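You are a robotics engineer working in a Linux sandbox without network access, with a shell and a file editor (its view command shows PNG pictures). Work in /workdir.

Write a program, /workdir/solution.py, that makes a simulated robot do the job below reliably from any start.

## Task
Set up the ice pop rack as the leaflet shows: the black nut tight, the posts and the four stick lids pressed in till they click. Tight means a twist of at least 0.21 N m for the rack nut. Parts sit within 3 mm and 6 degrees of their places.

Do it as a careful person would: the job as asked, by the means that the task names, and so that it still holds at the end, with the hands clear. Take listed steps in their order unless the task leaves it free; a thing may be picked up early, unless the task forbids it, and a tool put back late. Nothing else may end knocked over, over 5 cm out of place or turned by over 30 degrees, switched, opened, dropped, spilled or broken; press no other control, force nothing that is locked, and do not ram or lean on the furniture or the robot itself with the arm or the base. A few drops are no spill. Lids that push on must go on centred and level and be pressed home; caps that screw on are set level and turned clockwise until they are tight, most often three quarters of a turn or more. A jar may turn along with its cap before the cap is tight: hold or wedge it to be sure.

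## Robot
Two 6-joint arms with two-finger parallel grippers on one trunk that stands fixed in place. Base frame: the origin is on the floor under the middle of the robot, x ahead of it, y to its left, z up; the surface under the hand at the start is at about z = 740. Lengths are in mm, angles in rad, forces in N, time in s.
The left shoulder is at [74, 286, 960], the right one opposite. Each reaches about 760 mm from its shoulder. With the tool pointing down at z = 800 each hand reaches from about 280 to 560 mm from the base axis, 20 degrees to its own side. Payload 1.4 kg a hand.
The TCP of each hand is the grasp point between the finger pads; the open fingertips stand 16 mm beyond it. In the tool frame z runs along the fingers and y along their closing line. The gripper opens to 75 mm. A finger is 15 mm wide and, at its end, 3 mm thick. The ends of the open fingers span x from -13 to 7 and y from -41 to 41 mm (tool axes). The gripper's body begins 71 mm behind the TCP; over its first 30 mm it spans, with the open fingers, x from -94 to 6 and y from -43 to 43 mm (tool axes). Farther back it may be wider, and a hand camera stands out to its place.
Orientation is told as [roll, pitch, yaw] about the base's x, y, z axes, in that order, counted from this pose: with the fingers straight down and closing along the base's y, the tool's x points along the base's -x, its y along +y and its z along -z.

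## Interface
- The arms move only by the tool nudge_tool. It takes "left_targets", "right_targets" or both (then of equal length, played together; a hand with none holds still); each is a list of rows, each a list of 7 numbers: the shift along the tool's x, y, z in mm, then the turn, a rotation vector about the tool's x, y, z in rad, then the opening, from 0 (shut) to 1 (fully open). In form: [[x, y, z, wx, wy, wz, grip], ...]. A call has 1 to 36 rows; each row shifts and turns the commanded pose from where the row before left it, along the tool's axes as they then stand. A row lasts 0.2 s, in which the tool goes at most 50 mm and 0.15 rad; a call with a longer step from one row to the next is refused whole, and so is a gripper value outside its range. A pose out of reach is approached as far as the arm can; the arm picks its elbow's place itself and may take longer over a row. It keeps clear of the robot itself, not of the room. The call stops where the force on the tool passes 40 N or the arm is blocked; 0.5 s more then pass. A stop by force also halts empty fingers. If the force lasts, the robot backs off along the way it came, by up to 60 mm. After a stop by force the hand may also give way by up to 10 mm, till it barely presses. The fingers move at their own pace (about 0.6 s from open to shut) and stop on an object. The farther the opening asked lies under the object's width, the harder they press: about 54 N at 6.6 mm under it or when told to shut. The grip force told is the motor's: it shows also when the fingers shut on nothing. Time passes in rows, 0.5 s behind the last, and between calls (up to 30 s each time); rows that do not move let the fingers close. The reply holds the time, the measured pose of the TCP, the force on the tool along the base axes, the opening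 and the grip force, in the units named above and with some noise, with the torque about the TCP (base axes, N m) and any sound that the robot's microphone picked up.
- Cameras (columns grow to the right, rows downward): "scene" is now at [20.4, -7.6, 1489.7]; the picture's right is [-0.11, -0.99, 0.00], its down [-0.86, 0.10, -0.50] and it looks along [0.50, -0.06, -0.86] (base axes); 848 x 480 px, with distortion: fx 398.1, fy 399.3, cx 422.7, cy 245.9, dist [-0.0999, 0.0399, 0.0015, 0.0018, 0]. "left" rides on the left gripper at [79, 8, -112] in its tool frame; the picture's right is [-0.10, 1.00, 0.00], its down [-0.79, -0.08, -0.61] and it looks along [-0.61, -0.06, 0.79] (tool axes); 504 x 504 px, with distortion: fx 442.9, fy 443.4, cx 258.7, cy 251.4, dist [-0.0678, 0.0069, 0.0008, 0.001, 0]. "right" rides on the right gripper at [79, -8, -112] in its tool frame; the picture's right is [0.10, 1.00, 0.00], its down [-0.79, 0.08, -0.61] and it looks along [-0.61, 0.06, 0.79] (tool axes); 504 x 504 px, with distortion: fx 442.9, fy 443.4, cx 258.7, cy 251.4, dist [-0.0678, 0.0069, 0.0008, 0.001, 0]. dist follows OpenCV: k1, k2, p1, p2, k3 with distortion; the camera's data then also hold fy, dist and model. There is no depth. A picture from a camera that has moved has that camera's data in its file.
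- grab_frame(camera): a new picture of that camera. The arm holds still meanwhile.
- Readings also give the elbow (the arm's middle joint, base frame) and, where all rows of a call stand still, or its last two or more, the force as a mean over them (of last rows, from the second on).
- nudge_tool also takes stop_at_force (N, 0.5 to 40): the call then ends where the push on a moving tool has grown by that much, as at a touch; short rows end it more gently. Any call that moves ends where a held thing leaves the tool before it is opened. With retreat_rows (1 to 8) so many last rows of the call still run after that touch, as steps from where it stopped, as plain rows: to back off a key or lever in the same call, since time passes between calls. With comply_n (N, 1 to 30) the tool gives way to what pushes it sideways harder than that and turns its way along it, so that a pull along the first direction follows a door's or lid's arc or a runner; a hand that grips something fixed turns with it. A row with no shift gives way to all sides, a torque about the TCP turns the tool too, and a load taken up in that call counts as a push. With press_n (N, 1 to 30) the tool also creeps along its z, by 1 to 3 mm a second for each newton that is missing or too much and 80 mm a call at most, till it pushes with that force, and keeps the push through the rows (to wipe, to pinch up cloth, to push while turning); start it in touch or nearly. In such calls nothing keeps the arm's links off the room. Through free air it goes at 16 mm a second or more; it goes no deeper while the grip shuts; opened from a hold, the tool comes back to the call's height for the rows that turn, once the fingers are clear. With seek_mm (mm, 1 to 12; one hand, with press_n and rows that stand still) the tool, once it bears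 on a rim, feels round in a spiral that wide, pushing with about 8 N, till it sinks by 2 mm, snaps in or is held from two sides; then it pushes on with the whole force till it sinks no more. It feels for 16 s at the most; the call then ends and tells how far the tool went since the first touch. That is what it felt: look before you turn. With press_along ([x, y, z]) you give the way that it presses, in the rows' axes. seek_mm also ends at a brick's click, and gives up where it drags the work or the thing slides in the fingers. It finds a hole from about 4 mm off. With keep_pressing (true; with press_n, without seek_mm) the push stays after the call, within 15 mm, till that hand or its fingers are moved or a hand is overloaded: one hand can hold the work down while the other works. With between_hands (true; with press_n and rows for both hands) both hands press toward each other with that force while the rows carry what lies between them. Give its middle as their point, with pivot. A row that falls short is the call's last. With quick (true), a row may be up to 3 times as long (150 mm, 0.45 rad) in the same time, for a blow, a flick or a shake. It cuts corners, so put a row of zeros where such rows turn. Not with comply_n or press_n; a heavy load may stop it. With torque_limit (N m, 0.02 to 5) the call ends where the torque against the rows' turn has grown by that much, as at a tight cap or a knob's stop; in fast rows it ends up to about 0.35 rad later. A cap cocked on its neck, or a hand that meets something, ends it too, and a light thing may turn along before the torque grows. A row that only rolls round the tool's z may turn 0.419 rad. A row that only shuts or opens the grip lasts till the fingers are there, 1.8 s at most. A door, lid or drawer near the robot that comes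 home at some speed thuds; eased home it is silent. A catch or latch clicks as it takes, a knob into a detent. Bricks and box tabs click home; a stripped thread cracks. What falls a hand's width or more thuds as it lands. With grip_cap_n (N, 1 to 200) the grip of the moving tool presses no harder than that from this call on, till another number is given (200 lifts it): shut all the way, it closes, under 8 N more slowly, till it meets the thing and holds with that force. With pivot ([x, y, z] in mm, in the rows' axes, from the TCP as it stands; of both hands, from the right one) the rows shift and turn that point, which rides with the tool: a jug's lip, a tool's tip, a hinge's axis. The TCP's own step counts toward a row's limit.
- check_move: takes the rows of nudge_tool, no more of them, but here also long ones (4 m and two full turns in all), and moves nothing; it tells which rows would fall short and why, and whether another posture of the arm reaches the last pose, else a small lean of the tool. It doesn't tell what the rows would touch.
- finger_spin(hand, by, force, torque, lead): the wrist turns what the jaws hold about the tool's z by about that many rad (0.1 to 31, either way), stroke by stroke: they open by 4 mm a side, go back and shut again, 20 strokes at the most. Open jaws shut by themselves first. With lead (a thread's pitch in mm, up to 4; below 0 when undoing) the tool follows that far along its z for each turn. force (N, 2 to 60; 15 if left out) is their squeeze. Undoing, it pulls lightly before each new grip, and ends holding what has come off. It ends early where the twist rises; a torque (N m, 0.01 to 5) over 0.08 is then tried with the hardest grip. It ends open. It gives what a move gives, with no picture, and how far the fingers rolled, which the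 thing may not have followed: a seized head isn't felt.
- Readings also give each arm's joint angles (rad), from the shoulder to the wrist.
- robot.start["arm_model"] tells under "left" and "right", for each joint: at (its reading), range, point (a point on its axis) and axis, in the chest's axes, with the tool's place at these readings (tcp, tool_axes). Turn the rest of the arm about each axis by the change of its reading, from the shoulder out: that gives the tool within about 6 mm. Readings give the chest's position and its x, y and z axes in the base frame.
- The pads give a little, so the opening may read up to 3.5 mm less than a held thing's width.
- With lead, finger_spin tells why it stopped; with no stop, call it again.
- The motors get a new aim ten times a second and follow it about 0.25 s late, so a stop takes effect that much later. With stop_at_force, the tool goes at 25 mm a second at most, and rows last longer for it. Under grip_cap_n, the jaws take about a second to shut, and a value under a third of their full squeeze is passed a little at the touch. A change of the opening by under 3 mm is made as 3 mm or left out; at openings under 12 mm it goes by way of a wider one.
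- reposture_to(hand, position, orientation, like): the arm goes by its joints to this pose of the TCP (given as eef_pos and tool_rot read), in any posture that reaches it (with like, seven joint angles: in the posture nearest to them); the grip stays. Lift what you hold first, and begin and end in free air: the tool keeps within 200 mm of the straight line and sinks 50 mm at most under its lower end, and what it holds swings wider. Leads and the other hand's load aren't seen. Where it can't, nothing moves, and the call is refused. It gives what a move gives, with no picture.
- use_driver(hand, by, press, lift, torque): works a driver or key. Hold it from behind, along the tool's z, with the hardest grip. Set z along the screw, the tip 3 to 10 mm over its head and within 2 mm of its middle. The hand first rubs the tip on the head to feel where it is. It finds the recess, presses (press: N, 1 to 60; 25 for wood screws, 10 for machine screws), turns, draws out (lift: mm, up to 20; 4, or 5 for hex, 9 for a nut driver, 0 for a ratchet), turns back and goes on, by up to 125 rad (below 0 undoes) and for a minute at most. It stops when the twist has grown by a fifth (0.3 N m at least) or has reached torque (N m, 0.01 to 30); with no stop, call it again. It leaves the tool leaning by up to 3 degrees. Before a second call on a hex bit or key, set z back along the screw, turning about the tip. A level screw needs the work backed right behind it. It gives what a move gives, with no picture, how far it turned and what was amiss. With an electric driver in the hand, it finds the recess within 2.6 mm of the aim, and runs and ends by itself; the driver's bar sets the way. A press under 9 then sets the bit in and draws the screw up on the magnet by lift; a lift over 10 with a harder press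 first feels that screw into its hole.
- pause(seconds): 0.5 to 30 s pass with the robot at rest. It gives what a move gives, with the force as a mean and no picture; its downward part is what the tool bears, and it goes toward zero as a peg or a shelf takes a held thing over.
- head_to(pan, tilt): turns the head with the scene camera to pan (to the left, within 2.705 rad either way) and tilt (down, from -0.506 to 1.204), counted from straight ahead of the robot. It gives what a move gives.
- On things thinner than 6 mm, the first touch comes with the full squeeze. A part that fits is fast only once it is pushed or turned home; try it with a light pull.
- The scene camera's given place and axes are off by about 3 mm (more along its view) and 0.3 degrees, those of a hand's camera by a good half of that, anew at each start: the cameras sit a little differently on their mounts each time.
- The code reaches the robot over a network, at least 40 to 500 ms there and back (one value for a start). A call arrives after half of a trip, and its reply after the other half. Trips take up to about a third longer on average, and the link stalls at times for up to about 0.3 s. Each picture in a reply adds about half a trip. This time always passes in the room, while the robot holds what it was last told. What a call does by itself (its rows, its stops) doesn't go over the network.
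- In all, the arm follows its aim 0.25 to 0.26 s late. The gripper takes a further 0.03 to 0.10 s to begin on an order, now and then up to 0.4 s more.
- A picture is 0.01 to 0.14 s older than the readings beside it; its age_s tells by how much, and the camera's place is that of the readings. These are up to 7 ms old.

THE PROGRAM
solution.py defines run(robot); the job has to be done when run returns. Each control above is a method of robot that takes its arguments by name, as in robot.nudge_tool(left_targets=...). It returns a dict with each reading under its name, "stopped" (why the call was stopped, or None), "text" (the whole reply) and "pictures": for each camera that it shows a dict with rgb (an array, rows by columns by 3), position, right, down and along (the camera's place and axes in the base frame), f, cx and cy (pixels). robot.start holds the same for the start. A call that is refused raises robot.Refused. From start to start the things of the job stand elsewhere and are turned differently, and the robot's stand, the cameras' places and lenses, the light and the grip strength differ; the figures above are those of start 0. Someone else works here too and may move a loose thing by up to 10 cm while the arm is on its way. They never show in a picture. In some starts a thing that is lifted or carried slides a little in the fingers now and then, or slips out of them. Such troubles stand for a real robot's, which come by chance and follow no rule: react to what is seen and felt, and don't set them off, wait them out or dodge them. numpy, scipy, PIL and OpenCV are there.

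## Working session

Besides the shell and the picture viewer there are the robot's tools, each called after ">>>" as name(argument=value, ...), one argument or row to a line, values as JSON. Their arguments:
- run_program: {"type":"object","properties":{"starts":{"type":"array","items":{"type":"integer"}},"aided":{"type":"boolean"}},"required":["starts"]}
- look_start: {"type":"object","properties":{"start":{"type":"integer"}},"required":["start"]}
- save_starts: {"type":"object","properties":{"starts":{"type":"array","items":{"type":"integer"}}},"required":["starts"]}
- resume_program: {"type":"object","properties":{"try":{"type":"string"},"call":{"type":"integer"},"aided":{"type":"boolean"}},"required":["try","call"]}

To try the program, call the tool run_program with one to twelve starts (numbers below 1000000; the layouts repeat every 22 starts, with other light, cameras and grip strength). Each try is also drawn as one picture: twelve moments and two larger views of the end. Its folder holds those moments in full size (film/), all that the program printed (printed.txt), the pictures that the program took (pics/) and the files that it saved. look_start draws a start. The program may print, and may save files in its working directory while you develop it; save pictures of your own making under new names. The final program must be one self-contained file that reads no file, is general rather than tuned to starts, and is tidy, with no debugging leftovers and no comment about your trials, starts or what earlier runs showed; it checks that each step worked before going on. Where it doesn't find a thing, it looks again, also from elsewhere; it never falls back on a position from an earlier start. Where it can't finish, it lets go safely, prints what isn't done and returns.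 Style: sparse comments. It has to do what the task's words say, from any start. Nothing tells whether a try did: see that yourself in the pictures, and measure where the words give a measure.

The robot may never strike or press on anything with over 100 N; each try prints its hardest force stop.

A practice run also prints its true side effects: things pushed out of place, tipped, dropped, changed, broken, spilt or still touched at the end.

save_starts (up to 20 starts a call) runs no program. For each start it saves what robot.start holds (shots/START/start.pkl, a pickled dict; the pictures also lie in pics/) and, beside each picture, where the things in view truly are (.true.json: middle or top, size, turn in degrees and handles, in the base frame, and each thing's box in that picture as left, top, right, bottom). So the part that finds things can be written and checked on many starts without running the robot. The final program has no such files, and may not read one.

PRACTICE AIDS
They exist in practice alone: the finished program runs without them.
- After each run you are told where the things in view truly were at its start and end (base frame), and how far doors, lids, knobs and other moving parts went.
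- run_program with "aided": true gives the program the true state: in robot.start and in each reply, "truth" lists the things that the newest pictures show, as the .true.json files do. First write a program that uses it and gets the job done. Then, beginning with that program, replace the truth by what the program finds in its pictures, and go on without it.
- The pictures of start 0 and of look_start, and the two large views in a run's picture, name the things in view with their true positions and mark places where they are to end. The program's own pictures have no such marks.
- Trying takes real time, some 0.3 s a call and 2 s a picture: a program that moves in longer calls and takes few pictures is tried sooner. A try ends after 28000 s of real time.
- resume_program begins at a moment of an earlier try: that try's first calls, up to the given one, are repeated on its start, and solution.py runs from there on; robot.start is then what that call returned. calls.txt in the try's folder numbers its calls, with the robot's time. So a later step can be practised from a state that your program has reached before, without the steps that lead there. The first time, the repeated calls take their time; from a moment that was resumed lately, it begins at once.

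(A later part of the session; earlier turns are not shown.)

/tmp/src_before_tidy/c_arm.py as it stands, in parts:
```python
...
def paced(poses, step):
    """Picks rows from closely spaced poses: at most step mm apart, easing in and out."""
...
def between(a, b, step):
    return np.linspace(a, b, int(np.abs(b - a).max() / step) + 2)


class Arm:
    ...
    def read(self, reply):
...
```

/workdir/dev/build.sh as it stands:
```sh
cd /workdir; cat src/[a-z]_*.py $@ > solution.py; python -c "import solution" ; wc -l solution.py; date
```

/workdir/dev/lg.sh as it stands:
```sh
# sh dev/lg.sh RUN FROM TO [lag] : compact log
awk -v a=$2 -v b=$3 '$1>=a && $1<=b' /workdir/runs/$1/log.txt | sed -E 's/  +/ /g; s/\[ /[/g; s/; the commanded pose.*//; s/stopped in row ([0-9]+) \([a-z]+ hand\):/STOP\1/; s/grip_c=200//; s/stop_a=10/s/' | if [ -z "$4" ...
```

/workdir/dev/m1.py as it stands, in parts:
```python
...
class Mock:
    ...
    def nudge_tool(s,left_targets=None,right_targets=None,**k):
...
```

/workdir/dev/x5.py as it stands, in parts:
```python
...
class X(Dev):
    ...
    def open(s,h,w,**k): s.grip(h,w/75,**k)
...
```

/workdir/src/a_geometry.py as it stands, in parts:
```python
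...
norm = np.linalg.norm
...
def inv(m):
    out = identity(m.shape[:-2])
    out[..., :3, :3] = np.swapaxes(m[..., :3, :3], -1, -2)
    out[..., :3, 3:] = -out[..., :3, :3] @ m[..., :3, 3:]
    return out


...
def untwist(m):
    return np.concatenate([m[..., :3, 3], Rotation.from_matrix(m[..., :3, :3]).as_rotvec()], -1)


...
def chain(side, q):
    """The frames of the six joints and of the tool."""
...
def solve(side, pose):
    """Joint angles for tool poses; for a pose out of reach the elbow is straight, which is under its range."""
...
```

View /workdir/runs/021_start29/film.png

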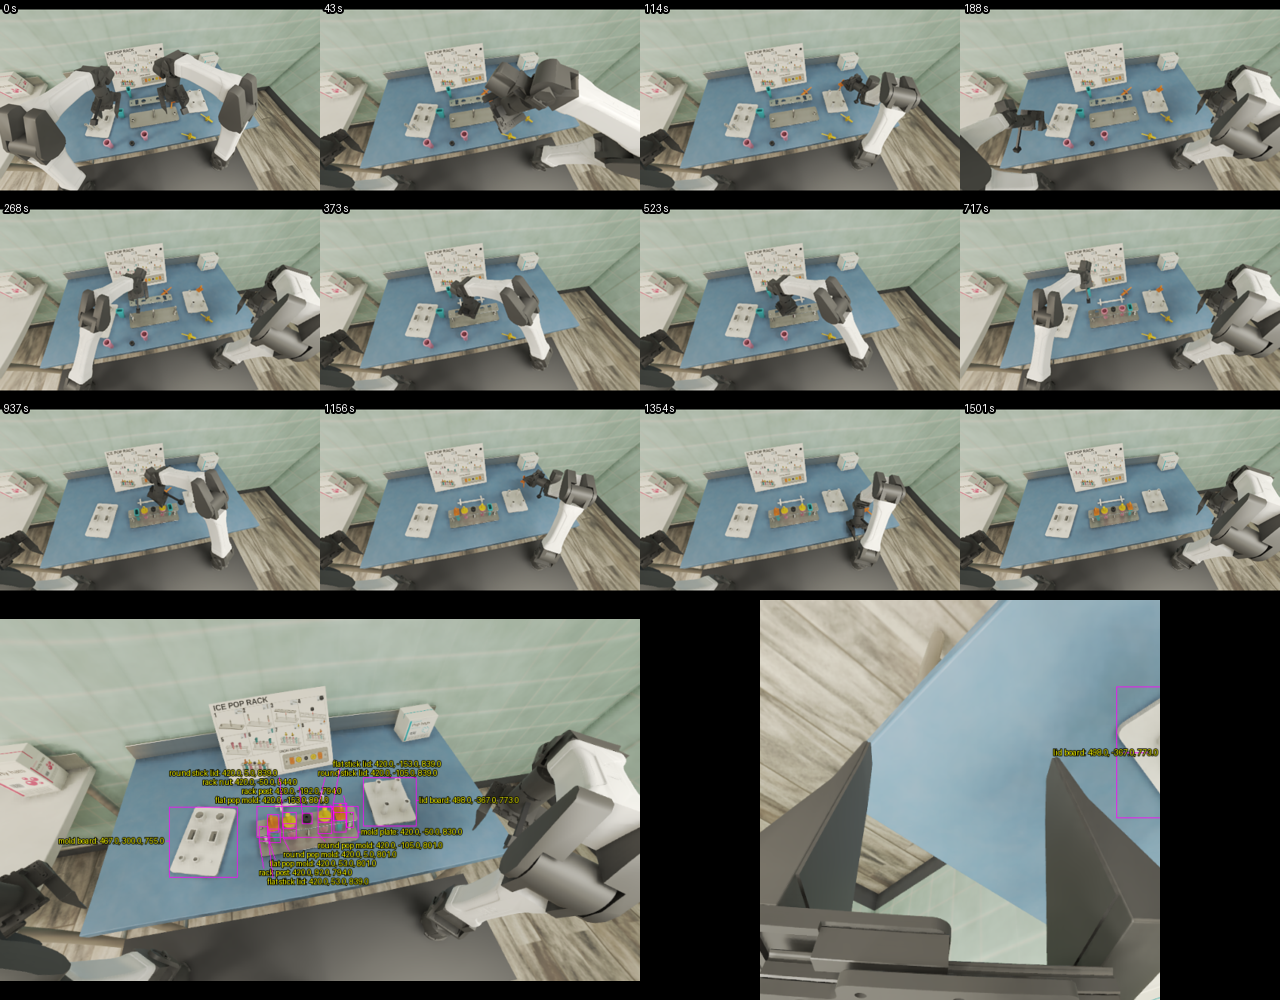

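```bash
cd /workdir; W=230 sh dev/lg.sh 021_start29 535 600 lag | grep -v "^ *[0-9]* [0-9.]* look" | head -120
```

```text
535 1013.6 - r 1 at [430. -506.5 791.8] lag [-3.3 -3.8 2.5] [-0.3 -0.7 -0.6] F [1. -1.5 -0.2] Tz -0.01 w 9.1 held [415.1 -513.2 778.4] 
537 1016.0 - r 4 at [431. -507.3 782. ] lag [-4.1 -4. 0.4] [0. -0.6 -0.6] F [0.5 0. -0.4] Tz 0.00 w 9.1 held [416.1 -514.1 768.6] 
538 1016.9 - r 1 at [430.3 -508. 779.4] lag [-3.9 -3.3 0.8] [0.2 -0.5 -0.5] F [0.3 -0.7 -0.4] Tz 0.00 w 9.1 held [415.4 -514.8 765.9] 
539 1017.8 - r 1 at [430.4 -507. 779.5] lag [-3.7 -3.8 1.2] [0.2 -0.3 -0.6] F [-0.2 -0.4 0.2] Tz -0.04 w 9.1 held [415.6 -513.7 766. ] 
540 1019.4 - r 5 at [431.4 -507.9 771.9] lag [-4.6 -3.3 -0.9] [0.1 -0.1 -0.5] F [-1.1 1. 1.9] Tz -0.01 w 9.1 held [416.5 -514.5 758.4] s 
541 1020.3 - r 1 at [431.4 -508.2 772.4] lag [-3.7 -3.4 0.7] [0.2 -0.3 -0.6] F [0.1 1.5 0. ] Tz 0.03 w 9.1 held [416.5 -514.9 758.9] 
542 1021.4 - r 1 at [431.8 -508. 772.2] lag [-4.1 -3.6 0.9] [-0.1 -0.2 -0.6] F [-0.1 1.2 0.3] Tz 0.00 w 18.1 held [417. -514.6 758.6]  
543 1023.2 - r 6 at [409.7 -534.7 820.4] lag [-3.6 -3.1 2.3] [-0.3 -0.6 -0.6] F [-0.4 0.3 -0.5] Tz -0.01 w 18.1 
543 1023.2 J.pick flat lid[415.6 -514.1 758.4] l107 right w18 pitch80 skew0 cost5.4
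544 1029.4 - r 26 at [372.7 -537.8 813.5] lag [-5.2 -4.1 1.2] [-0.5 -0.2 -1.1] F [1.3 -1.4 0.3] Tz 0.02 w 75.0 
546 1031.0 - r 1 at [371.4 -538.3 813.2] lag [-5. -3.3 1.3] [-0.1 -0.3 -0.8] F [-0.7 0.1 -0.7] Tz 0.01 w 31.5  
547 1032.3 - r 3 at [370.3 -541.6 816.6] lag [-5.2 -4.1 1.7] [-0.1 0. -0.9] F [0. 0.1 -0.8] Tz 0.03 w 31.5 
548 1034.1 - r 6 at [385.2 -532.5 782.8] lag [-4.8 -5.4 0.3] [-0. -0.1 -1.2] F [0. -0.3 -0.1] Tz -0.04 w 31.5 
549 1035.0 - r 1 at [386.1 -534.9 781.7] lag [-5.5 -3.9 -0.1] [-0. -0.3 -1.1] F [0. 0.9 0.2] Tz 0.01 w 31.5 
550 1035.9 - r 1 at [385.2 -533.6 780.4] lag [-5.3 -3.7 0.8] [-0. -0.6 -1. ] F [0.5 -1. -0.2] Tz -0.02 w 31.5 
551 1037.7 - r 6 at [391.4 -529.3 763.7] lag [-3.4 -3.4 0.6] [0.1 -0.4 -1. ] F [-0.4 0.4 0.8] Tz -0.02 w 31.5 s 
552 1038.8 - r 1 at [391.2 -529.8 763.1] lag [-3.2 -2.8 1.2] [-0.2 -0.3 -0.9] F [-0.5 1. 0.3] Tz -0.01 w 15.7  
553 1040.3 - r 4 at [390.8 -530.1 785.6] lag [-4.8 -3.5 3.3] [-0. -0.7 -0.8] F [-0.2 -0.7 -1.5] Tz -0.02 w 15.7 held [416.8 -515.1 782.7] 
554 1040.3 J.put flat lid[417.8 -514.4 782.8] l107 right w18 pitch80 skew0 cost5.4 lid board[526.7 -407.4 804.8] l0 False
555 1047.7 - r 30 at [518.5 -408.2 899. ] lag [-2.8 -4.3 1.3] [-0.5 -0.5 -0.7] F [-1.6 -1.2 0.2] Tz 0.02 w 15.7 held [529.1 -402.7 870.5] 
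555 1047.7 J.lower right lid board[526.7 -407.4 804.8] l0
557 1050.0 - r 4 at [515.7 -411.8 887.1] lag [-3.3 -5. 1.4] [-0.4 -0.8 -0.7] F [-0.8 -0.1 0.2] Tz 0.02 w 15.7 held [526.3 -406.7 858.6] 
558 1050.8 - r 1 at [515.5 -412.3 886.2] lag [-2.9 -5.2 2.5] [-0.3 -0.8 -0.5] F [0.7 -0.5 -0.5] Tz 0.00 w 15.7 held [526.3 -407.3 857.7] 
559 1051.7 - r 1 at [515.3 -413. 887.2] lag [-2.2 -4.7 2.6] [-0.2 -0.5 -0.8] F [0.1 0.6 -0.6] Tz -0.02 w 15.7 held [526.3 -407.9 858.8] 
560 1052.6 - r 1 at [516.3 -413. 887.7] lag [-2.5 -4.2 2.2] [-0.1 -0.3 -1.1] F [-0.9 0.4 -0.5] Tz -0.01 w 15.7 held [527.2 -407.9 859.2] 
561 1054.2 - r 5 at [517.4 -412.2 881.2] lag [-3.8 -4.7 -1.6] [-0.1 0.3 -1.1] F [-3. -0.5 3.3] Tz 0.02 w 15.7 held [528.5 -407. 852.8] s 
562 1056.1 - r 11 at [520.4 -408.1 880.6] lag [0. 0. 0.] [0. 0. 0.] F [-0.3 0. 0.2] Tz 0.00 w 15.7 held [533.1 -402.6 852.9] s STOP6 the force on the tool changed by as much as was asked
563 1057.4 - r 3 at [517.9 -412.7 878.4] lag [-0. 0.5 4.6] [-0.3 -0.6 0.6] F [0.7 -0.1 -0.6] Tz 0.04 w 15.7 held [530.6 -407.5 850.7] 
564 1057.4 tracked [-0.2 0.1 -0.9] [0.3 7.1 0.8]
565 1059.8 - r 5 at [514.8 -412. 887.2] lag [-0.1 0.7 2.5] [0.1 -0.5 0.7] F [0.8 -0.3 0.2] Tz 0.00 w 15.7 held [525.1 -407.6 860.2] 
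566 1060.6 - r 1 at [514.6 -412.9 885.5] lag [0.5 1.9 2.8] [0.2 -0.7 0.8] F [-0.7 0.4 0.3] Tz 0.04 w 15.7 held [524.8 -408.3 858.4] 
567 1061.9 - r 3 at [511.5 -417.7 883. ] lag [-0.2 0.9 4.2] [-0.4 -1. 0.5] F [-0.2 -0.6 -0.9] Tz 0.03 w 15.7 held [521.5 -413.4 855.8] 
568 1063.6 - r 5 at [511.7 -416.4 879.7] lag [0.7 0.6 -2. ] [0.2 0.1 0.5] F [-3.2 -1.1 3.8] Tz -0.02 w 15.7 held [522.3 -412.3 852.7] s 
569 1065.4 - r 11 at [511.2 -412.4 878.9] lag [0. 0. 0.] [0. 0. 0.] F [0.9 0.1 1. ] Tz -0.01 w 15.7 held [523.4 -408.3 852.6] s STOP6 the force on the tool changed by as much as was asked
570 1066.7 - r 3 at [509. -415.6 880.3] lag [-0.9 -0.7 0.6] [0.2 -0.3 -0. ] F [1.5 0.7 -0.9] Tz 0.02 w 15.7 held [521.3 -412. 854. ] 
571 1068.5 - r 6 at [517.1 -417.1 884.5] lag [-0.2 2.1 1.7] [0.1 -0.3 0.9] F [1.2 -0.8 -1.5] Tz 0.03 w 15.7 held [527.2 -412.1 857.5] 
572 1069.8 - r 3 at [517.5 -414.3 883.8] lag [-0.1 2.4 3.6] [-0.1 -0.4 1.3] F [-0.8 -0.4 -1.7] Tz -0.02 w 15.7 held [527.4 -409.1 856.7] 
573 1071.2 - r 4 at [514.6 -420.4 883.5] lag [-0.2 2.1 1.9] [0.1 -0.4 0.6] F [1.3 0.3 0. ] Tz 0.02 w 15.7 held [524.7 -415.8 856.4] 
574 1072.7 - r 4 at [515.3 -419. 879.7] lag [-0.6 0.8 -2.1] [0.3 0.4 0.5] F [-1.9 1.2 4.3] Tz -0.03 w 15.7 held [525.8 -414.4 852.7] s 
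575 1074.4 - r 11 at [514.7 -416.1 879.7] lag [0. 0. 0.] [0. 0. 0.] F [0.6 -1. 0.4] Tz 0.03 w 15.7 held [526.4 -411.4 853.3] s STOP5 the force on the tool changed by as much as was asked
576 1075.7 - r 3 at [511.7 -419.4 880.4] lag [-0.1 -0.6 1.2] [-0. -0.4 -0.1] F [1.4 0.2 0. ] Tz -0.03 w 15.7 held [523.5 -415. 854. ] 
577 1077.7 - r 7 at [516.7 -412.2 883.4] lag [0.2 1.8 3.8] [-0. -0.4 0.3] F [0.8 -0.6 -1.1] Tz 0.03 w 15.7 held [527.2 -407.9 856.4] 
578 1079.0 - r 3 at [513.5 -417.7 882.6] lag [0. 1.4 2.7] [-0.1 -0.7 0.4] F [-0.2 0.2 -1. ] Tz -0.03 w 15.7 held [523.9 -413.7 855.5] 
579 1080.5 - r 4 at [514.1 -415.3 879.8] lag [-0.2 1.3 -2.1] [0.2 0.3 0.4] F [-1.6 -0.1 1.4] Tz -0.03 w 15.7 held [524.9 -411.4 852.9] s 
580 1082.2 - r 11 at [515.7 -411.8 879.5] lag [0. 0. 0.] [0. 0. 0.] F [0.2 -0.1 -0.3] Tz 0.01 w 15.7 held [528.2 -408.1 853.3] s STOP6 the force on the tool changed by as much as was asked
581 1083.5 - r 3 at [513.2 -416.7 879.4] lag [-0.8 1. 2.1] [-0.2 -1. 0.4] F [0.6 -0.5 -0.1] Tz 0.00 w 15.7 held [525.6 -413.4 853. ] 
582 1085.8 - r 8 at [515.8 -415. 883.7] lag [-1.3 1.3 3.5] [-0.2 -1. 0.6] F [-0.3 0.6 -0.5] Tz -0.03 w 15.7 held [525.6 -409.6 856.7] 
583 1086.7 - r 1 at [514.7 -414.1 886.4] lag [-1.1 1.2 2.9] [-0.3 -1. 0.5] F [0.3 0.6 -1.6] Tz -0.03 w 15.7 held [524.5 -408.6 859.4] 
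584 1088.3 - r 5 at [513.1 -413.9 876.1] lag [0.6 0.9 2.7] [-0.4 -1.2 0.4] F [0.5 -0.7 -0.3] Tz -0.01 w 15.7 held [522.8 -408.4 849.1] s 
585 1090.5 - r 11 at [512.9 -413.3 859.5] lag [0. 0. 0.] [0. 0. 0.] F [1.2 -1. -2.1] Tz 0.00 w 15.7 held [523. -407.8 832.6] s STOP7 the force on the tool changed by as much as was asked
586 1091.7 - r 3 at [512.4 -412.6 862.1] lag [-0.7 0.6 0.4] [-0.1 -0.6 0.4] F [0.8 -0.1 0. ] Tz -0.01 w 15.7 held [522.7 -407.2 835.3] 
587 1091.7 tracked [0.2 -0.1 -1.5] [-0.2 11.8 -0.2]
588 1095.6 - r 12 at [519.9 -412.3 875.3] lag [-4.1 3.9 8.4] [3. -8.9 -2.7] F [-0.7 -1. -1.7] Tz 0.00 w 15.7 held [524.9 -409.8 848.7] 
589 1098.0 - r 9 at [518.6 -419.3 873.1] lag [-4.5 4.3 3.5] [3.5 -6.9 -2.4] F [1.1 0.1 -0.4] Tz 0.02 w 15.7 held [520.4 -418.6 846. ] 
590 1101.9 - r 16 at [520. -418.2 874. ] lag [-5.4 4.6 1.9] [4.1 -8.1 -3. ] F [-0.3 0.3 -0.7] Tz -0.05 w 15.7 held [525.4 -416.5 847.5] s 
591 1103.5 - r 11 at [518.4 -420. 858.4] lag [-3.9 6.2 -27.4] [4.3 -8.9 -2.9] F [-0.7 -0.3 0.6] Tz -0.02 w 15.7 held [523.4 -418.3 831.8] s 
592 1106.0 - r 9 at [520.2 -426.6 885.6] lag [-8.3 3.9 -26.2] [4. -8.8 -2.7] F [0.4 0.4 -0.5] Tz 0.00 w 15.7 held [521.2 -427.1 858.5] 
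593 1108.8 - r 16 at [483.8 -394.7 895.4] lag [-28.1 23.8 -32. ] [7.6 -14.1 0.5] F [0.6 -1. -2. ] Tz -0.01 w 15.7 held [488.9 -391.7 868.9] 
594 1112.1 - r 13 at [509.6 -416.3 922.3] lag [-35.2 20.2 -28.5] [7.4 -14. 0.3] F [-0.3 0.8 -1.1] Tz -0.01 w 15.7 held [507.9 -417.4 895.3] 
595 1115.6 - r 14 at [536.5 -434.3 895.7] lag [-29.1 23.1 -23.5] [7.7 -14.2 0.3] F [-0.1 0. 0.3] Tz -0.05 w 15.7 held [538.2 -433.5 868.6] s 
596 1119.1 - r 14 at [562.7 -457.3 917.4] lag [-34.6 20. -21.7] [7.4 -13.6 0.5] F [-0.5 1. -0.7] Tz -0.01 w 15.7 held [558. -460.6 890.9] 
597 1124.9 - r 26 at [437.7 -339.7 987.1] lag [-51. 11.9 -39.2] [7.7 -14.3 0.5] F [0.7 0.1 -0.7] Tz 0.03 w 15.7 held [444. -337.6 960.7] 
598 1128.4 - r 14 at [488. -349.2 1012.5] lag [-58.6 7.5 -28.3] [7.4 -13.9 0.3] F [-0.7 0.7 -0.5] Tz -0.01 w 15.7 held [487.7 -351.3 985.4] 
600 1138.0 - r 41 at [538.8 -436.7 896.7] lag [-29.7 21.3 -23. ] [7.7 -13.9 0.3] F [-0.2 0.3 0.8] Tz 0.02 w 15.7 held [541.5 -437.5 869.7] s 
```

```bash
cd /workdir; head -c 1500 runs/021_start29/calls.txt; echo; sed -n 545,565p runs/021_start29/calls.txt | cut -c1-400
```

```text
1 3.3 s nudge_tool
2 8.0 s nudge_tool
3 8.1 s grab_frame
4 11.1 s nudge_tool
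5 11.2 s grab_frame
6 13.4 s nudge_tool
7 13.6 s grab_frame
8 20.2 s nudge_tool
9 20.3 s grab_frame
10 22.8 s nudge_tool
11 22.9 s grab_frame
12 26.7 s nudge_tool
13 29.6 s nudge_tool
14 29.8 s grab_frame
15 32.9 s nudge_tool
16 33.0 s grab_frame
17 37.4 s nudge_tool
18 37.6 s grab_frame
19 42.6 s nudge_tool
20 42.7 s grab_frame
21 45.1 s nudge_tool
22 45.3 s grab_frame
23 47.7 s nudge_tool
24 47.8 s grab_frame
25 50.9 s nudge_tool
26 51.0 s grab_frame
27 84.5 s nudge_tool
28 84.7 s grab_frame
29 86.1 s nudge_tool
30 87.4 s nudge_tool
31 88.3 s nudge_tool
32 90.1 s nudge_tool
33 92.0 s nudge_tool
34 93.1 s nudge_tool
35 94.5 s nudge_tool
36 94.7 s grab_frame
37 99.8 s nudge_tool
38 100.0 s grab_frame
39 102.0 s nudge_tool
40 102.9 s nudge_tool
41 104.6 s nudge_tool
42 107.5 s nudge_tool
43 108.4 s nudge_tool
44 108.5 s grab_frame
45 111.6 s nudge_tool
46 112.8 s nudge_tool
47 113.8 s nudge_tool
48 115.5 s nudge_tool
49 118.3 s nudge_tool
50 119.2 s nudge_tool
51 120.3 s nudge_tool
52 122.2 s nudge_tool
53 133.1 s nudge_tool
54 139.2 s nudge_tool
55 139.3 s grab_frame
56 143.0 s nudge_tool
57 143.3 s grab_frame
58 146.2 s nudge_tool
59 146.4 s grab_frame
60 151.5 s nudge_tool
61 151.7 s grab_frame
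62 154.7 s nudge_tool
63 160.4 s nudge_tool
64 160.6 s grab_frame
65 163.0 s nudge_tool
66 163.2 s grab_frame
67 166.1 s nudge_tool
68 166.3 s grab_frame
69 169.2 s nudge_tool
70 169.3 s grab_frame
71 171.8 
545 1029.5 s grab_frame
546 1031.0 s nudge_tool
547 1032.3 s nudge_tool
548 1034.1 s nudge_tool
549 1035.0 s nudge_tool
550 1035.9 s nudge_tool
551 1037.7 s nudge_tool
552 1038.8 s nudge_tool
553 1040.3 s nudge_tool
554 1040.4 s grab_frame
555 1047.7 s nudge_tool
556 1047.9 s grab_frame
557 1050.0 s nudge_tool
558 1050.8 s nudge_tool
559 1051.7 s nudge_tool
560 1052.6 s nudge_tool
561 1054.2 s nudge_tool
562 1056.1 s nudge_tool
563 1057.4 s nudge_tool
564 1057.6 s grab_frame
565 1059.8 s nudge_tool
```

```bash
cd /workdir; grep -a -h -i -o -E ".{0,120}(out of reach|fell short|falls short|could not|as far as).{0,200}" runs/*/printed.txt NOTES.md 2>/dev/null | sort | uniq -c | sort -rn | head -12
```

```text
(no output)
```

```bash
cd /workdir; cat > dev/lag.py <<'EOF'
import re,sys,glob,numpy as np
for f in sorted(glob.glob('/workdir/runs/02[1-9]*/log.txt')+glob.glob('/workdir/runs/01[6-9]*/log.txt')):
    out=[];mx=0
    for l in open(f,errors='ignore'):
        m=re.match(r'\s*(\d+)\s+[\d.]+\s+- (\w) (\d+) at \[.*?\] lag \[(.*?)\] \[(.*?)\] F \[(.*?)\]',l)
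        if not m: continue
        d,a,F=[np.linalg.norm(np.array(m[k].split(),float)) for k in (4,5,6)]
        if F<6:
            mx=max(mx,d)
            if d>10 or a>4: out.append('%s%s:%.0f/%.0f'%(m[1],m[2],d,a))
    print(f[14:-8],'max %.0f'%mx,len(out),*out[:8])
EOF
python dev/lag.py
```

```text
016_start10 max 7 1 187l:4/4
016_start11 max 9 0
016_start4 max 6 0
016_start5 max 21 25 110r:11/3 144l:11/1 154r:10/1 225r:10/2 228r:11/2 262r:19/4 263r:21/5 265r:16/3
016_start6 max 11 1 705r:11/1
016_start7 max 14 7 117l:13/3 118l:14/3 119l:14/4 120l:14/4 121l:14/3 122l:11/2 395r:11/3
016_start8 max 23 15 162r:12/4 163r:14/4 164r:12/3 165r:15/4 171r:23/6 175r:18/5 176r:16/4 177r:16/4
016_start9 max 8 1 226r:2/4
017_start12 max 8 2 235r:1/4 236r:1/4
017_start13 max 11 1 407r:11/1
017_start14 max 6 2 222r:1/4 223r:1/4
017_start15 max 9 0
017_start16 max 6 1 243l:1/4
017_start17 max 7 1 209l:2/4
017_start18 max 6 1 209r:1/4
017_start19 max 7 0
019_start22 max 12 58 339l:11/2 342r:10/1 355r:11/1 357r:10/0 358r:10/0 361r:10/0 366r:10/1 367r:10/0
019_start23 max 7 0
019_start24 max 7 1 233r:3/4
019_start25 max 11 1 448l:11/1
019_start26 max 9 0
019_start27 max 11 1 101l:11/4
019_start33 max 7 2 221r:2/4 222r:2/5
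019_start34 max 7 0
019_start39 max 6 0
021_start29 max 460 72 92l:11/2 93l:19/3 96l:10/1 268r:2/4 269r:2/4 588r:10/10 589r:7/8 590r:7/10
021_start31 max 5 2 227r:1/4 228r:1/4
021_start36 max 12 14 261r:3/4 262r:3/5 591r:12/2 593r:12/2 594r:12/2 596r:11/2 597r:11/2 598r:11/2
021_start38 max 7 1 204l:2/4
021_start40 max 10 2 209r:3/5 239r:10/1
021_start44 max 5 1 192r:3/4
021_start45 max 8 1 242r:4/4
021_start46 max 9 1 247r:2/4
021_start49 max 16 9 217r:12/3 218r:15/3 224r:6/4 225r:6/4 228r:10/2 229r:16/4 234r:13/3 235r:16/5
021_start57 max 7 1 224r:3/4
```

```bash
cd /workdir; cat > dev/x_short.py <<'EOF'


def run(robot):
    np.set_printoptions(suppress=True, linewidth=200, precision=2)
    arm = Arm(robot, "right")
    def go(tag, poses, **o):
        goals = np.array(poses)
        steps = untwist(inv(np.array([arm.command, *goals[:-1]])) @ goals)
        r = robot.nudge_tool(right_targets=[[*s, 1.0] for s in steps.tolist()], **o)
        arm.read(r); arm.command = goals[-1]
        extra = [l for l in r["text"].split("\n") if not l.startswith(("left", "right_", "chest", "head", "time"))]
        print(tag, "lag", untwist(inv(arm.pose) @ arm.command), "q", arm.q, "want", solve(-1, arm.command), "stopped", r["stopped"], extra, [k for k in r if not k.startswith(("left", "right"))])
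    def to(tag, q):
        go(tag, paced(chain(-1, between(solve(-1, arm.command), np.array(q), 0.004))[:, 6], 42))
    home = [0.2, 0.1, 1.5, 1.2, np.pi / 2, 0.0]
    to("home", home)
    for name, j, values in (("J4", 3, (1.5, 1.56, 1.6, 1.7)), ("J6", 5, (2.0, 2.08, 2.13, 2.3))):
        for v in values:
            q = list(home); q[j] = v
            to(f"{name} {v}", q)
        go("still", [arm.command] * 2)
        to("back", home)
        go("still", [arm.command] * 2)
        arm.command = arm.pose
        to("back again", home)
    q = list(home); q[3] = 1.7
    to("far", q)
    arm.command = arm.pose
    go("resynced still", [arm.command] * 2)
    to("back", home)
    q = list(home); q[3] = 1.75
    go("through", [*paced(chain(-1, between(np.array(home), np.array(q), 0.004))[:, 6], 42), *paced(chain(-1, between(np.array(q), np.array(home), 0.004))[:, 6], 42)])
EOF
sh dev/build.sh dev/x_short.py
```

```text
2411 solution.py
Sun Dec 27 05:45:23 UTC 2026
```

>>> run_program(
  starts=[0],
)

```text
start 0: the program ran to its end; ended at 31 s after 21 calls; force stops 0; side effects: none; picture: runs/022_start0/film.png
truly, at the start (base frame, mm): mold plate middle [564.0, -135.0, 756.0], turned -105.0 degrees; round pop mold middle [316.0, 114.0, 784.0], turned -27.0 degrees; round pop mold middle [506.0, 364.0, 784.0], turned -160.0 degrees; flat pop mold middle [623.0, 93.0, 784.0], turned -115.0 degrees; rack post middle [345.0, 265.0, 793.0], turned -90.0 degrees; rack post middle [345.0, 215.0, 793.0], turned -90.0 degrees; rack nut middle [300.0, -69.0, 751.0], turned -73.0 degrees; round stick lid middle [514.0, -555.0, 763.0], turned -112.0 degrees; flat stick lid middle [403.0, -340.0, 766.0], turned 90.0 degrees; flat stick lid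 middle [268.0, -371.0, 758.0], turned 10.0 degrees; rack base middle [420.0, -100.0, 793.0], turned -90.0 degrees; mold board middle [425.0, 215.0, 755.0], turned -90.0 degrees; plate rest middle [564.0, -135.0, 747.0], turned -105.0 degrees; lid board middle [425.0, -415.0, 773.0], turned -90.0 degrees
truly, at the end (base frame, mm): mold plate middle [564.0, -135.0, 756.0], turned -105.0 degrees; round pop mold middle [316.0, 114.0, 784.0], turned -27.0 degrees; round pop mold middle [506.0, 364.0, 784.0], turned -160.0 degrees; flat pop mold middle [623.0, 93.0, 784.0], turned -115.0 degrees; rack post middle [345.0, 265.0, 793.0], turned -90.0 degrees; rack post middle [345.0, 215.0, 793.0], turned -90.0 degrees; rack nut middle [300.0, -69.0, 751.0], turned -73.0 degrees; round stick lid middle [514.0, -555.0, 763.0], turned -112.0 degrees; flat stick lid middle [403.0, -340.0, 766.0], turned 90.0 degrees; flat stick lid middle [268.0, -371.0, 758.0], turned 10.0 degrees; rack base middle [420.0, -100.0, 793.0], turned -90.0 degrees; mold board middle [425.0, 215.0, 755.0], turned -90.0 degrees; lid board middle [425.0, -415.0, 773.0], turned -90.0 degrees; plate rest middle [564.0, -135.0, 747.0], turned -105.0 degrees
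9]"] ['stopped', 'text', 'time', 'chest position', 'chest axes', 'head pan, tilt', 'pictures']
back lag [-3.03 12.55  0.05  0.    0.01  0.23] q [ 0.19  0.09  1.51  1.19  1.56 -0.24] want [0.2  0.1  1.5  1.2  1.57 0.  ] stopped None ["right joints allow a turn about the tool's z of: [2.443, -1.745]"] ['stopped', 'text', 'time', 'chest position', 'chest axes', 'head pan, tilt', 'pictures']
still lag [-3.03 12.55  0.05  0.    0.01  0.23] q [ 0.19  0.09  1.51  1.19  1.56 -0.24] want [0.2  0.1  1.5  1.2  1.57 0.  ] stopped None ["right joints allow a turn about the tool's z of: [2.443, -1.745]"] ['stopped', 'text', 'time', 'chest position', 'chest axes', 'head pan, tilt', 'pictures']
back again lag [-0.42  0.26 -0.96  0.   -0.    0.01] q [ 0.2   0.1   1.5   1.2   1.57 -0.01] want [0.2  0.1  1.5  1.2  1.57 0.  ] stopped None ["right joints allow a turn about the tool's z of: [2.094, -2.094]"] ['stopped', 'text', 'time', 'chest position', 'chest axes', 'head pan, tilt', 'pictures']
far lag [ 35.67   0.99 -12.66  -0.     0.16  -0.  ] q [ 0.2   0.09  1.52  1.53  1.58 -0.  ] want [0.2  0.1  1.5  1.7  1.57 0.  ] stopped None ['right hand out of reach, approached as far as the arm can: row 4 (row 4: joint 4 at its end (1 is at the shoulder); short by 14.0 mm and 0.052 rad)', "right joints allow a turn about the tool's z of: [2.094, -2.094]"] ['stopped', 'text', 'time', 'chest position', 'chest axes', 'head pan, tilt', 'pictures']
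resynced still lag [ 0.04  0.31 -0.   -0.   -0.    0.  ] q [ 0.2   0.09  1.52  1.53  1.58 -0.  ] want [ 0.2   0.09  1.52  1.53  1.58 -0.  ] stopped None ["right joints allow a turn about the tool's z of: [2.094, -2.094]"] ['stopped', 'text', 'time', 'chest position', 'chest axes', 'head pan, tilt', 'pictures']
back lag [ 0.63 -1.98  0.35  0.    0.   -0.  ] q [0.2  0.1  1.5  1.2  1.57 0.  ] want [0.2  0.1  1.5  1.2  1.57 0.  ] stopped None ["right joints allow a turn about the tool's z of: [2.094, -2.094]"] ['stopped', 'text', 'time', 'chest position', 'chest axes', 'head pan, tilt', 'pictures']
through lag [-81.64   2.23  -0.54   0.    -0.34   0.  ] q [ 0.19  0.1   1.51  1.53  1.57 -0.01] want [0.2  0.1  1.5  1.2  1.57 0.  ] stopped None ['right hand out of reach, approached as far as the arm can: row 4 (row 4: joint 4 at its end (1 is at the shoulder); short by 25.0 mm and 0.105 rad)', "right joints allow a turn about the tool's z of: [2.094, -2.094]"] ['stopped', 'text', 'time', 'chest position', 'chest axes', 'head pan, tilt', 'pictures']
```

```bash
cd /workdir; cat runs/022_start0/printed.txt | cut -c1-700; sh dev/build.sh
```

```text
home lag [-3.63  2.27 -1.84  0.   -0.   -0.01] q [ 0.19  0.09  1.52  1.19  1.57 -0.  ] want [0.2  0.1  1.5  1.2  1.57 0.  ] stopped None ["right joints allow a turn about the tool's z of: [2.094, -2.094]"] ['stopped', 'text', 'time', 'chest position', 'chest axes', 'head pan, tilt', 'pictures']
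J4 1.5 lag [-0.84 -0.31 -0.34 -0.    0.    0.  ] q [0.2  0.1  1.51 1.5  1.57 0.  ] want [0.2  0.1  1.5  1.5  1.57 0.  ] stopped None ["right joints allow a turn about the tool's z of: [2.094, -2.094]"] ['stopped', 'text', 'time', 'chest position', 'chest axes', 'head pan, tilt', 'pictures']
J4 1.56 lag [ 4.56  0.51 -2.77  0.    0.02 -0.  ] q [ 0.2   0.09  1.51  1.53  1.57 -0.  ] want [0.2  0.1  1.5  1.56 1.57 0.  ] stopped None ['right hand out of reach, approached as far as the arm can: row 1 (row 1: joint 4 at its end (1 is at the shoulder); short by 4.0 mm and 0.017 rad)', "right joints allow a turn about the tool's z of: [2.094, -2.094]"] ['stopped', 'text', 'time', 'chest position', 'chest axes', 'head pan, tilt', 'pictures']
J4 1.6 lag [12.45  0.57 -5.23  0.    0.06 -0.  ] q [ 0.2   0.09  1.52  1.53  1.57 -0.  ] want [0.2  0.1  1.5  1.6  1.57 0.  ] stopped None ['right hand out of reach, approached as far as the arm can: row 1 (row 1: joint 4 at its end (1 is at the shoulder); short by 9.0 mm and 0.035 rad)', "right joints allow a turn about the tool's z of: [2.094, -2.094]"] ['stopped', 'text', 'time', 'chest position', 'chest axes', 'head pan, tilt', 'pictures']
J4 1.7 lag [ 34.96   0.3  -12.49   0.     0.16  -0.  ] q [ 0.2   0.09  1.53  1.53  1.57 -0.  ] want [0.2  0.1  1.5  1.7  1.57 0.  ] stopped None ['right hand out of reach, approached as far as the arm can: row 1 (row 1: joint 4 at its end (1 is at the shoulder); short by 8.0 mm and 0.035 rad)', "right joints allow a turn about the tool's z of: [2.094, -2.094]"] ['stopped', 'text', 'time', 'chest position', 'chest axes', 'head pan, tilt', 'pictures']
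still lag [ 34.26   0.36 -12.32   0.     0.16  -0.  ] q [ 0.2   0.08  1.53  1.53  1.57 -0.  ] want [0.2  0.1  1.5  1.7  1.57 0.  ] stopped None ["right joints allow a turn about the tool's z of: [2.094, -2.094]"] ['stopped', 'text', 'time', 'chest position', 'chest axes', 'head pan, tilt', 'pictures']
back lag [ 34.95  -0.7  -11.04   0.     0.15  -0.  ] q [0.2  0.1  1.51 1.04 1.57 0.  ] want [0.2  0.1  1.5  1.2  1.57 0.  ] stopped None ["right joints allow a turn about the tool's z of: [2.094, -2.094]"] ['stopped', 'text', 'time', 'chest position', 'chest axes', 'head pan, tilt', 'pictures']
still lag [ 35.02  -0.8  -10.96   0.     0.15  -0.  ] q [0.2  0.1  1.51 1.04 1.57 0.  ] want [0.2  0.1  1.5  1.2  1.57 0.  ] stopped None ["right joints allow a turn about the tool's z of: [2.094, -2.094]"] ['stopped', 'text', 'time', 'chest position', 'chest axes', 'head pan, tilt', 'pictures']
back again lag [ 1.6   0.18 -1.69 -0.    0.01  0.  ] q [ 0.2   0.1   1.5   1.19  1.58 -0.  ] want [0.2  0.1  1.5  1.2  1.57 0.  ] stopped None ["right joints allow a turn about the tool's z of: [2.094, -2.094]"] ['stopped', 'text', 'time', 'chest position', 'chest axes', 'head pan, tilt', 'pictures']
J6 2.0 lag [ 1.64  1.19 -1.2   0.    0.    0.01] q [0.2  0.09 1.52 1.19 1.57 1.99] want [0.2  0.1  1.5  1.2  1.57 2.  ] stopped None ["right joints allow a turn about the tool's z of: [0.0, -4.189]"] ['stopped', 'text', 'time', 'chest position', 'chest axes', 'head pan, tilt', 'pictures']
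J6 2.08 lag [ 2.2   2.76 -0.43  0.   -0.    0.02] q [0.2  0.09 1.52 1.19 1.57 2.05] want [0.2  0.1  1.5  1.2  1.57 2.08] stopped None ["right joints allow a turn about the tool's z of: [0.0, -4.189]"] ['stopped', 'text', 'time', 'chest position', 'chest axes', 'head pan, tilt', 'pictures']
J6 2.13 lag [ 2.72  4.27 -0.22  0.   -0.    0.07] q [0.19 0.09 1.52 1.19 1.57 2.05] want [0.2  0.1  1.5  1.2  1.57 2.13] stopped None ["right joints allow a turn about the tool's z of: [0.0, -4.189]"] ['stopped', 'text', 'time', 'chest position', 'chest axes', 'head pan, tilt', 'pictures']
J6 2.3 lag [ 2.77 10.76 -0.83  0.   -0.    0.23] q [0.19 0.09 1.52 1.19 1.56 2.05] want [0.2  0.1  1.5  1.2  1.57 2.3 ] stopped None ['right hand out of reach, approached as far as the arm can: row 1 (row 1: joint 6 at its end (1 is at the shoulder); short by 3.0 mm and 0.052 rad)', "right joints allow a turn about the tool's z of: [0.0, -4.189]"] ['stopped', 'text', 'time', 'chest position', 'chest axes', 'head pan, tilt', 'pictures']
still lag [ 2.79 10.79 -0.92  0.   -0.    0.23] q [0.19 0.09 1.52 1.19 1.56 2.05] want [0.2  0.1  1.5  1.2  1.57 2.3 ] stopped None ["right joints allow a turn about the tool's z of: [0.0, -4.189]"] ['stopped', 'text', 'time', 'chest position', 'chest axes', 'head pan, tilt', 'pictures']
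back lag [-3.03 12.55  0.05  0.    0.01  0.23] q [ 0.19  0.09  1.51  1.19  1.56 -0.24] want [0.2  0.1  1.5  1.2  1.57 0.  ] stopped None ["right joints allow a turn about the tool's z of: [2.443, -1.745]"] ['stopped', 'text', 'time', 'chest position', 'chest axes', 'head pan, tilt', 'pictures']
still lag [-3.03 12.55  0.05  0.    0.01  0.23] q [ 0.19  0.09  1.51  1.19  1.56 -0.24] want [0.2  0.1  1.5  1.2  1.57 0.  ] stopped None ["right joints allow a turn about the tool's z of: [2.443, -1.745]"] ['stopped', 'text', 'time', 'chest position', 'chest axes', 'head pan, tilt', 'pictures']
back again lag [-0.42  0.26 -0.96  0.   -0.    0.01] q [ 0.2   0.1   1.5   1.2   1.57 -0.01] want [0.2  0.1  1.5  1.2  1.57 0.  ] stopped None ["right joints allow a turn about the tool's z of: [2.094, -2.094]"] ['stopped', 'text', 'time', 'chest position', 'chest axes', 'head pan, tilt', 'pictures']
far lag [ 35.67   0.99 -12.66  -0.     0.16  -0.  ] q [ 0.2   0.09  1.52  1.53  1.58 -0.  ] want [0.2  0.1  1.5  1.7  1.57 0.  ] stopped None ['right hand out of reach, approached as far as the arm can: row 4 (row 4: joint 4 at its end (1 is at the shoulder); short by 14.0 mm and 0.052 rad)', "right joints allow a turn about the tool's z of: [2.094, -2.094]"] ['stopped', 'text', 'time', 'chest position', 'chest axes', 'head pan, tilt', 'pictures']
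resynced still lag [ 0.04  0.31 -0.   -0.   -0.    0.  ] q [ 0.2   0.09  1.52  1.53  1.58 -0.  ] want [ 0.2   0.09  1.52  1.53  1.58 -0.  ] stopped None ["right joints allow a turn about the tool's z of: [2.094, -2.094]"] ['stopped', 'text', 'time', 'chest position', 'chest axes', 'head pan, tilt', 'pictures']
back lag [ 0.63 -1.98  0.35  0.    0.   -0.  ] q [0.2  0.1  1.5  1.2  1.57 0.  ] want [0.2  0.1  1.5  1.2  1.57 0.  ] stopped None ["right joints allow a turn about the tool's z of: [2.094, -2.094]"] ['stopped', 'text', 'time', 'chest position', 'chest axes', 'head pan, tilt', 'pictures']
through lag [-81.64   2.23  -0.54   0.    -0.34   0.  ] q [ 0.19  0.1   1.51  1.53  1.57 -0.01] want [0.2  0.1  1.5  1.2  1.57 0.  ] stopped None ['right hand out of reach, approached as far as the arm can: row 4 (row 4: joint 4 at its end (1 is at the shoulder); short by 25.0 mm and 0.105 rad)', "right joints allow a turn about the tool's z of: [2.094, -2.094]"] ['stopped', 'text', 'time', 'chest position', 'chest axes', 'head pan, tilt', 'pictures']
2379 solution.py
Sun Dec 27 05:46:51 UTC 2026
```

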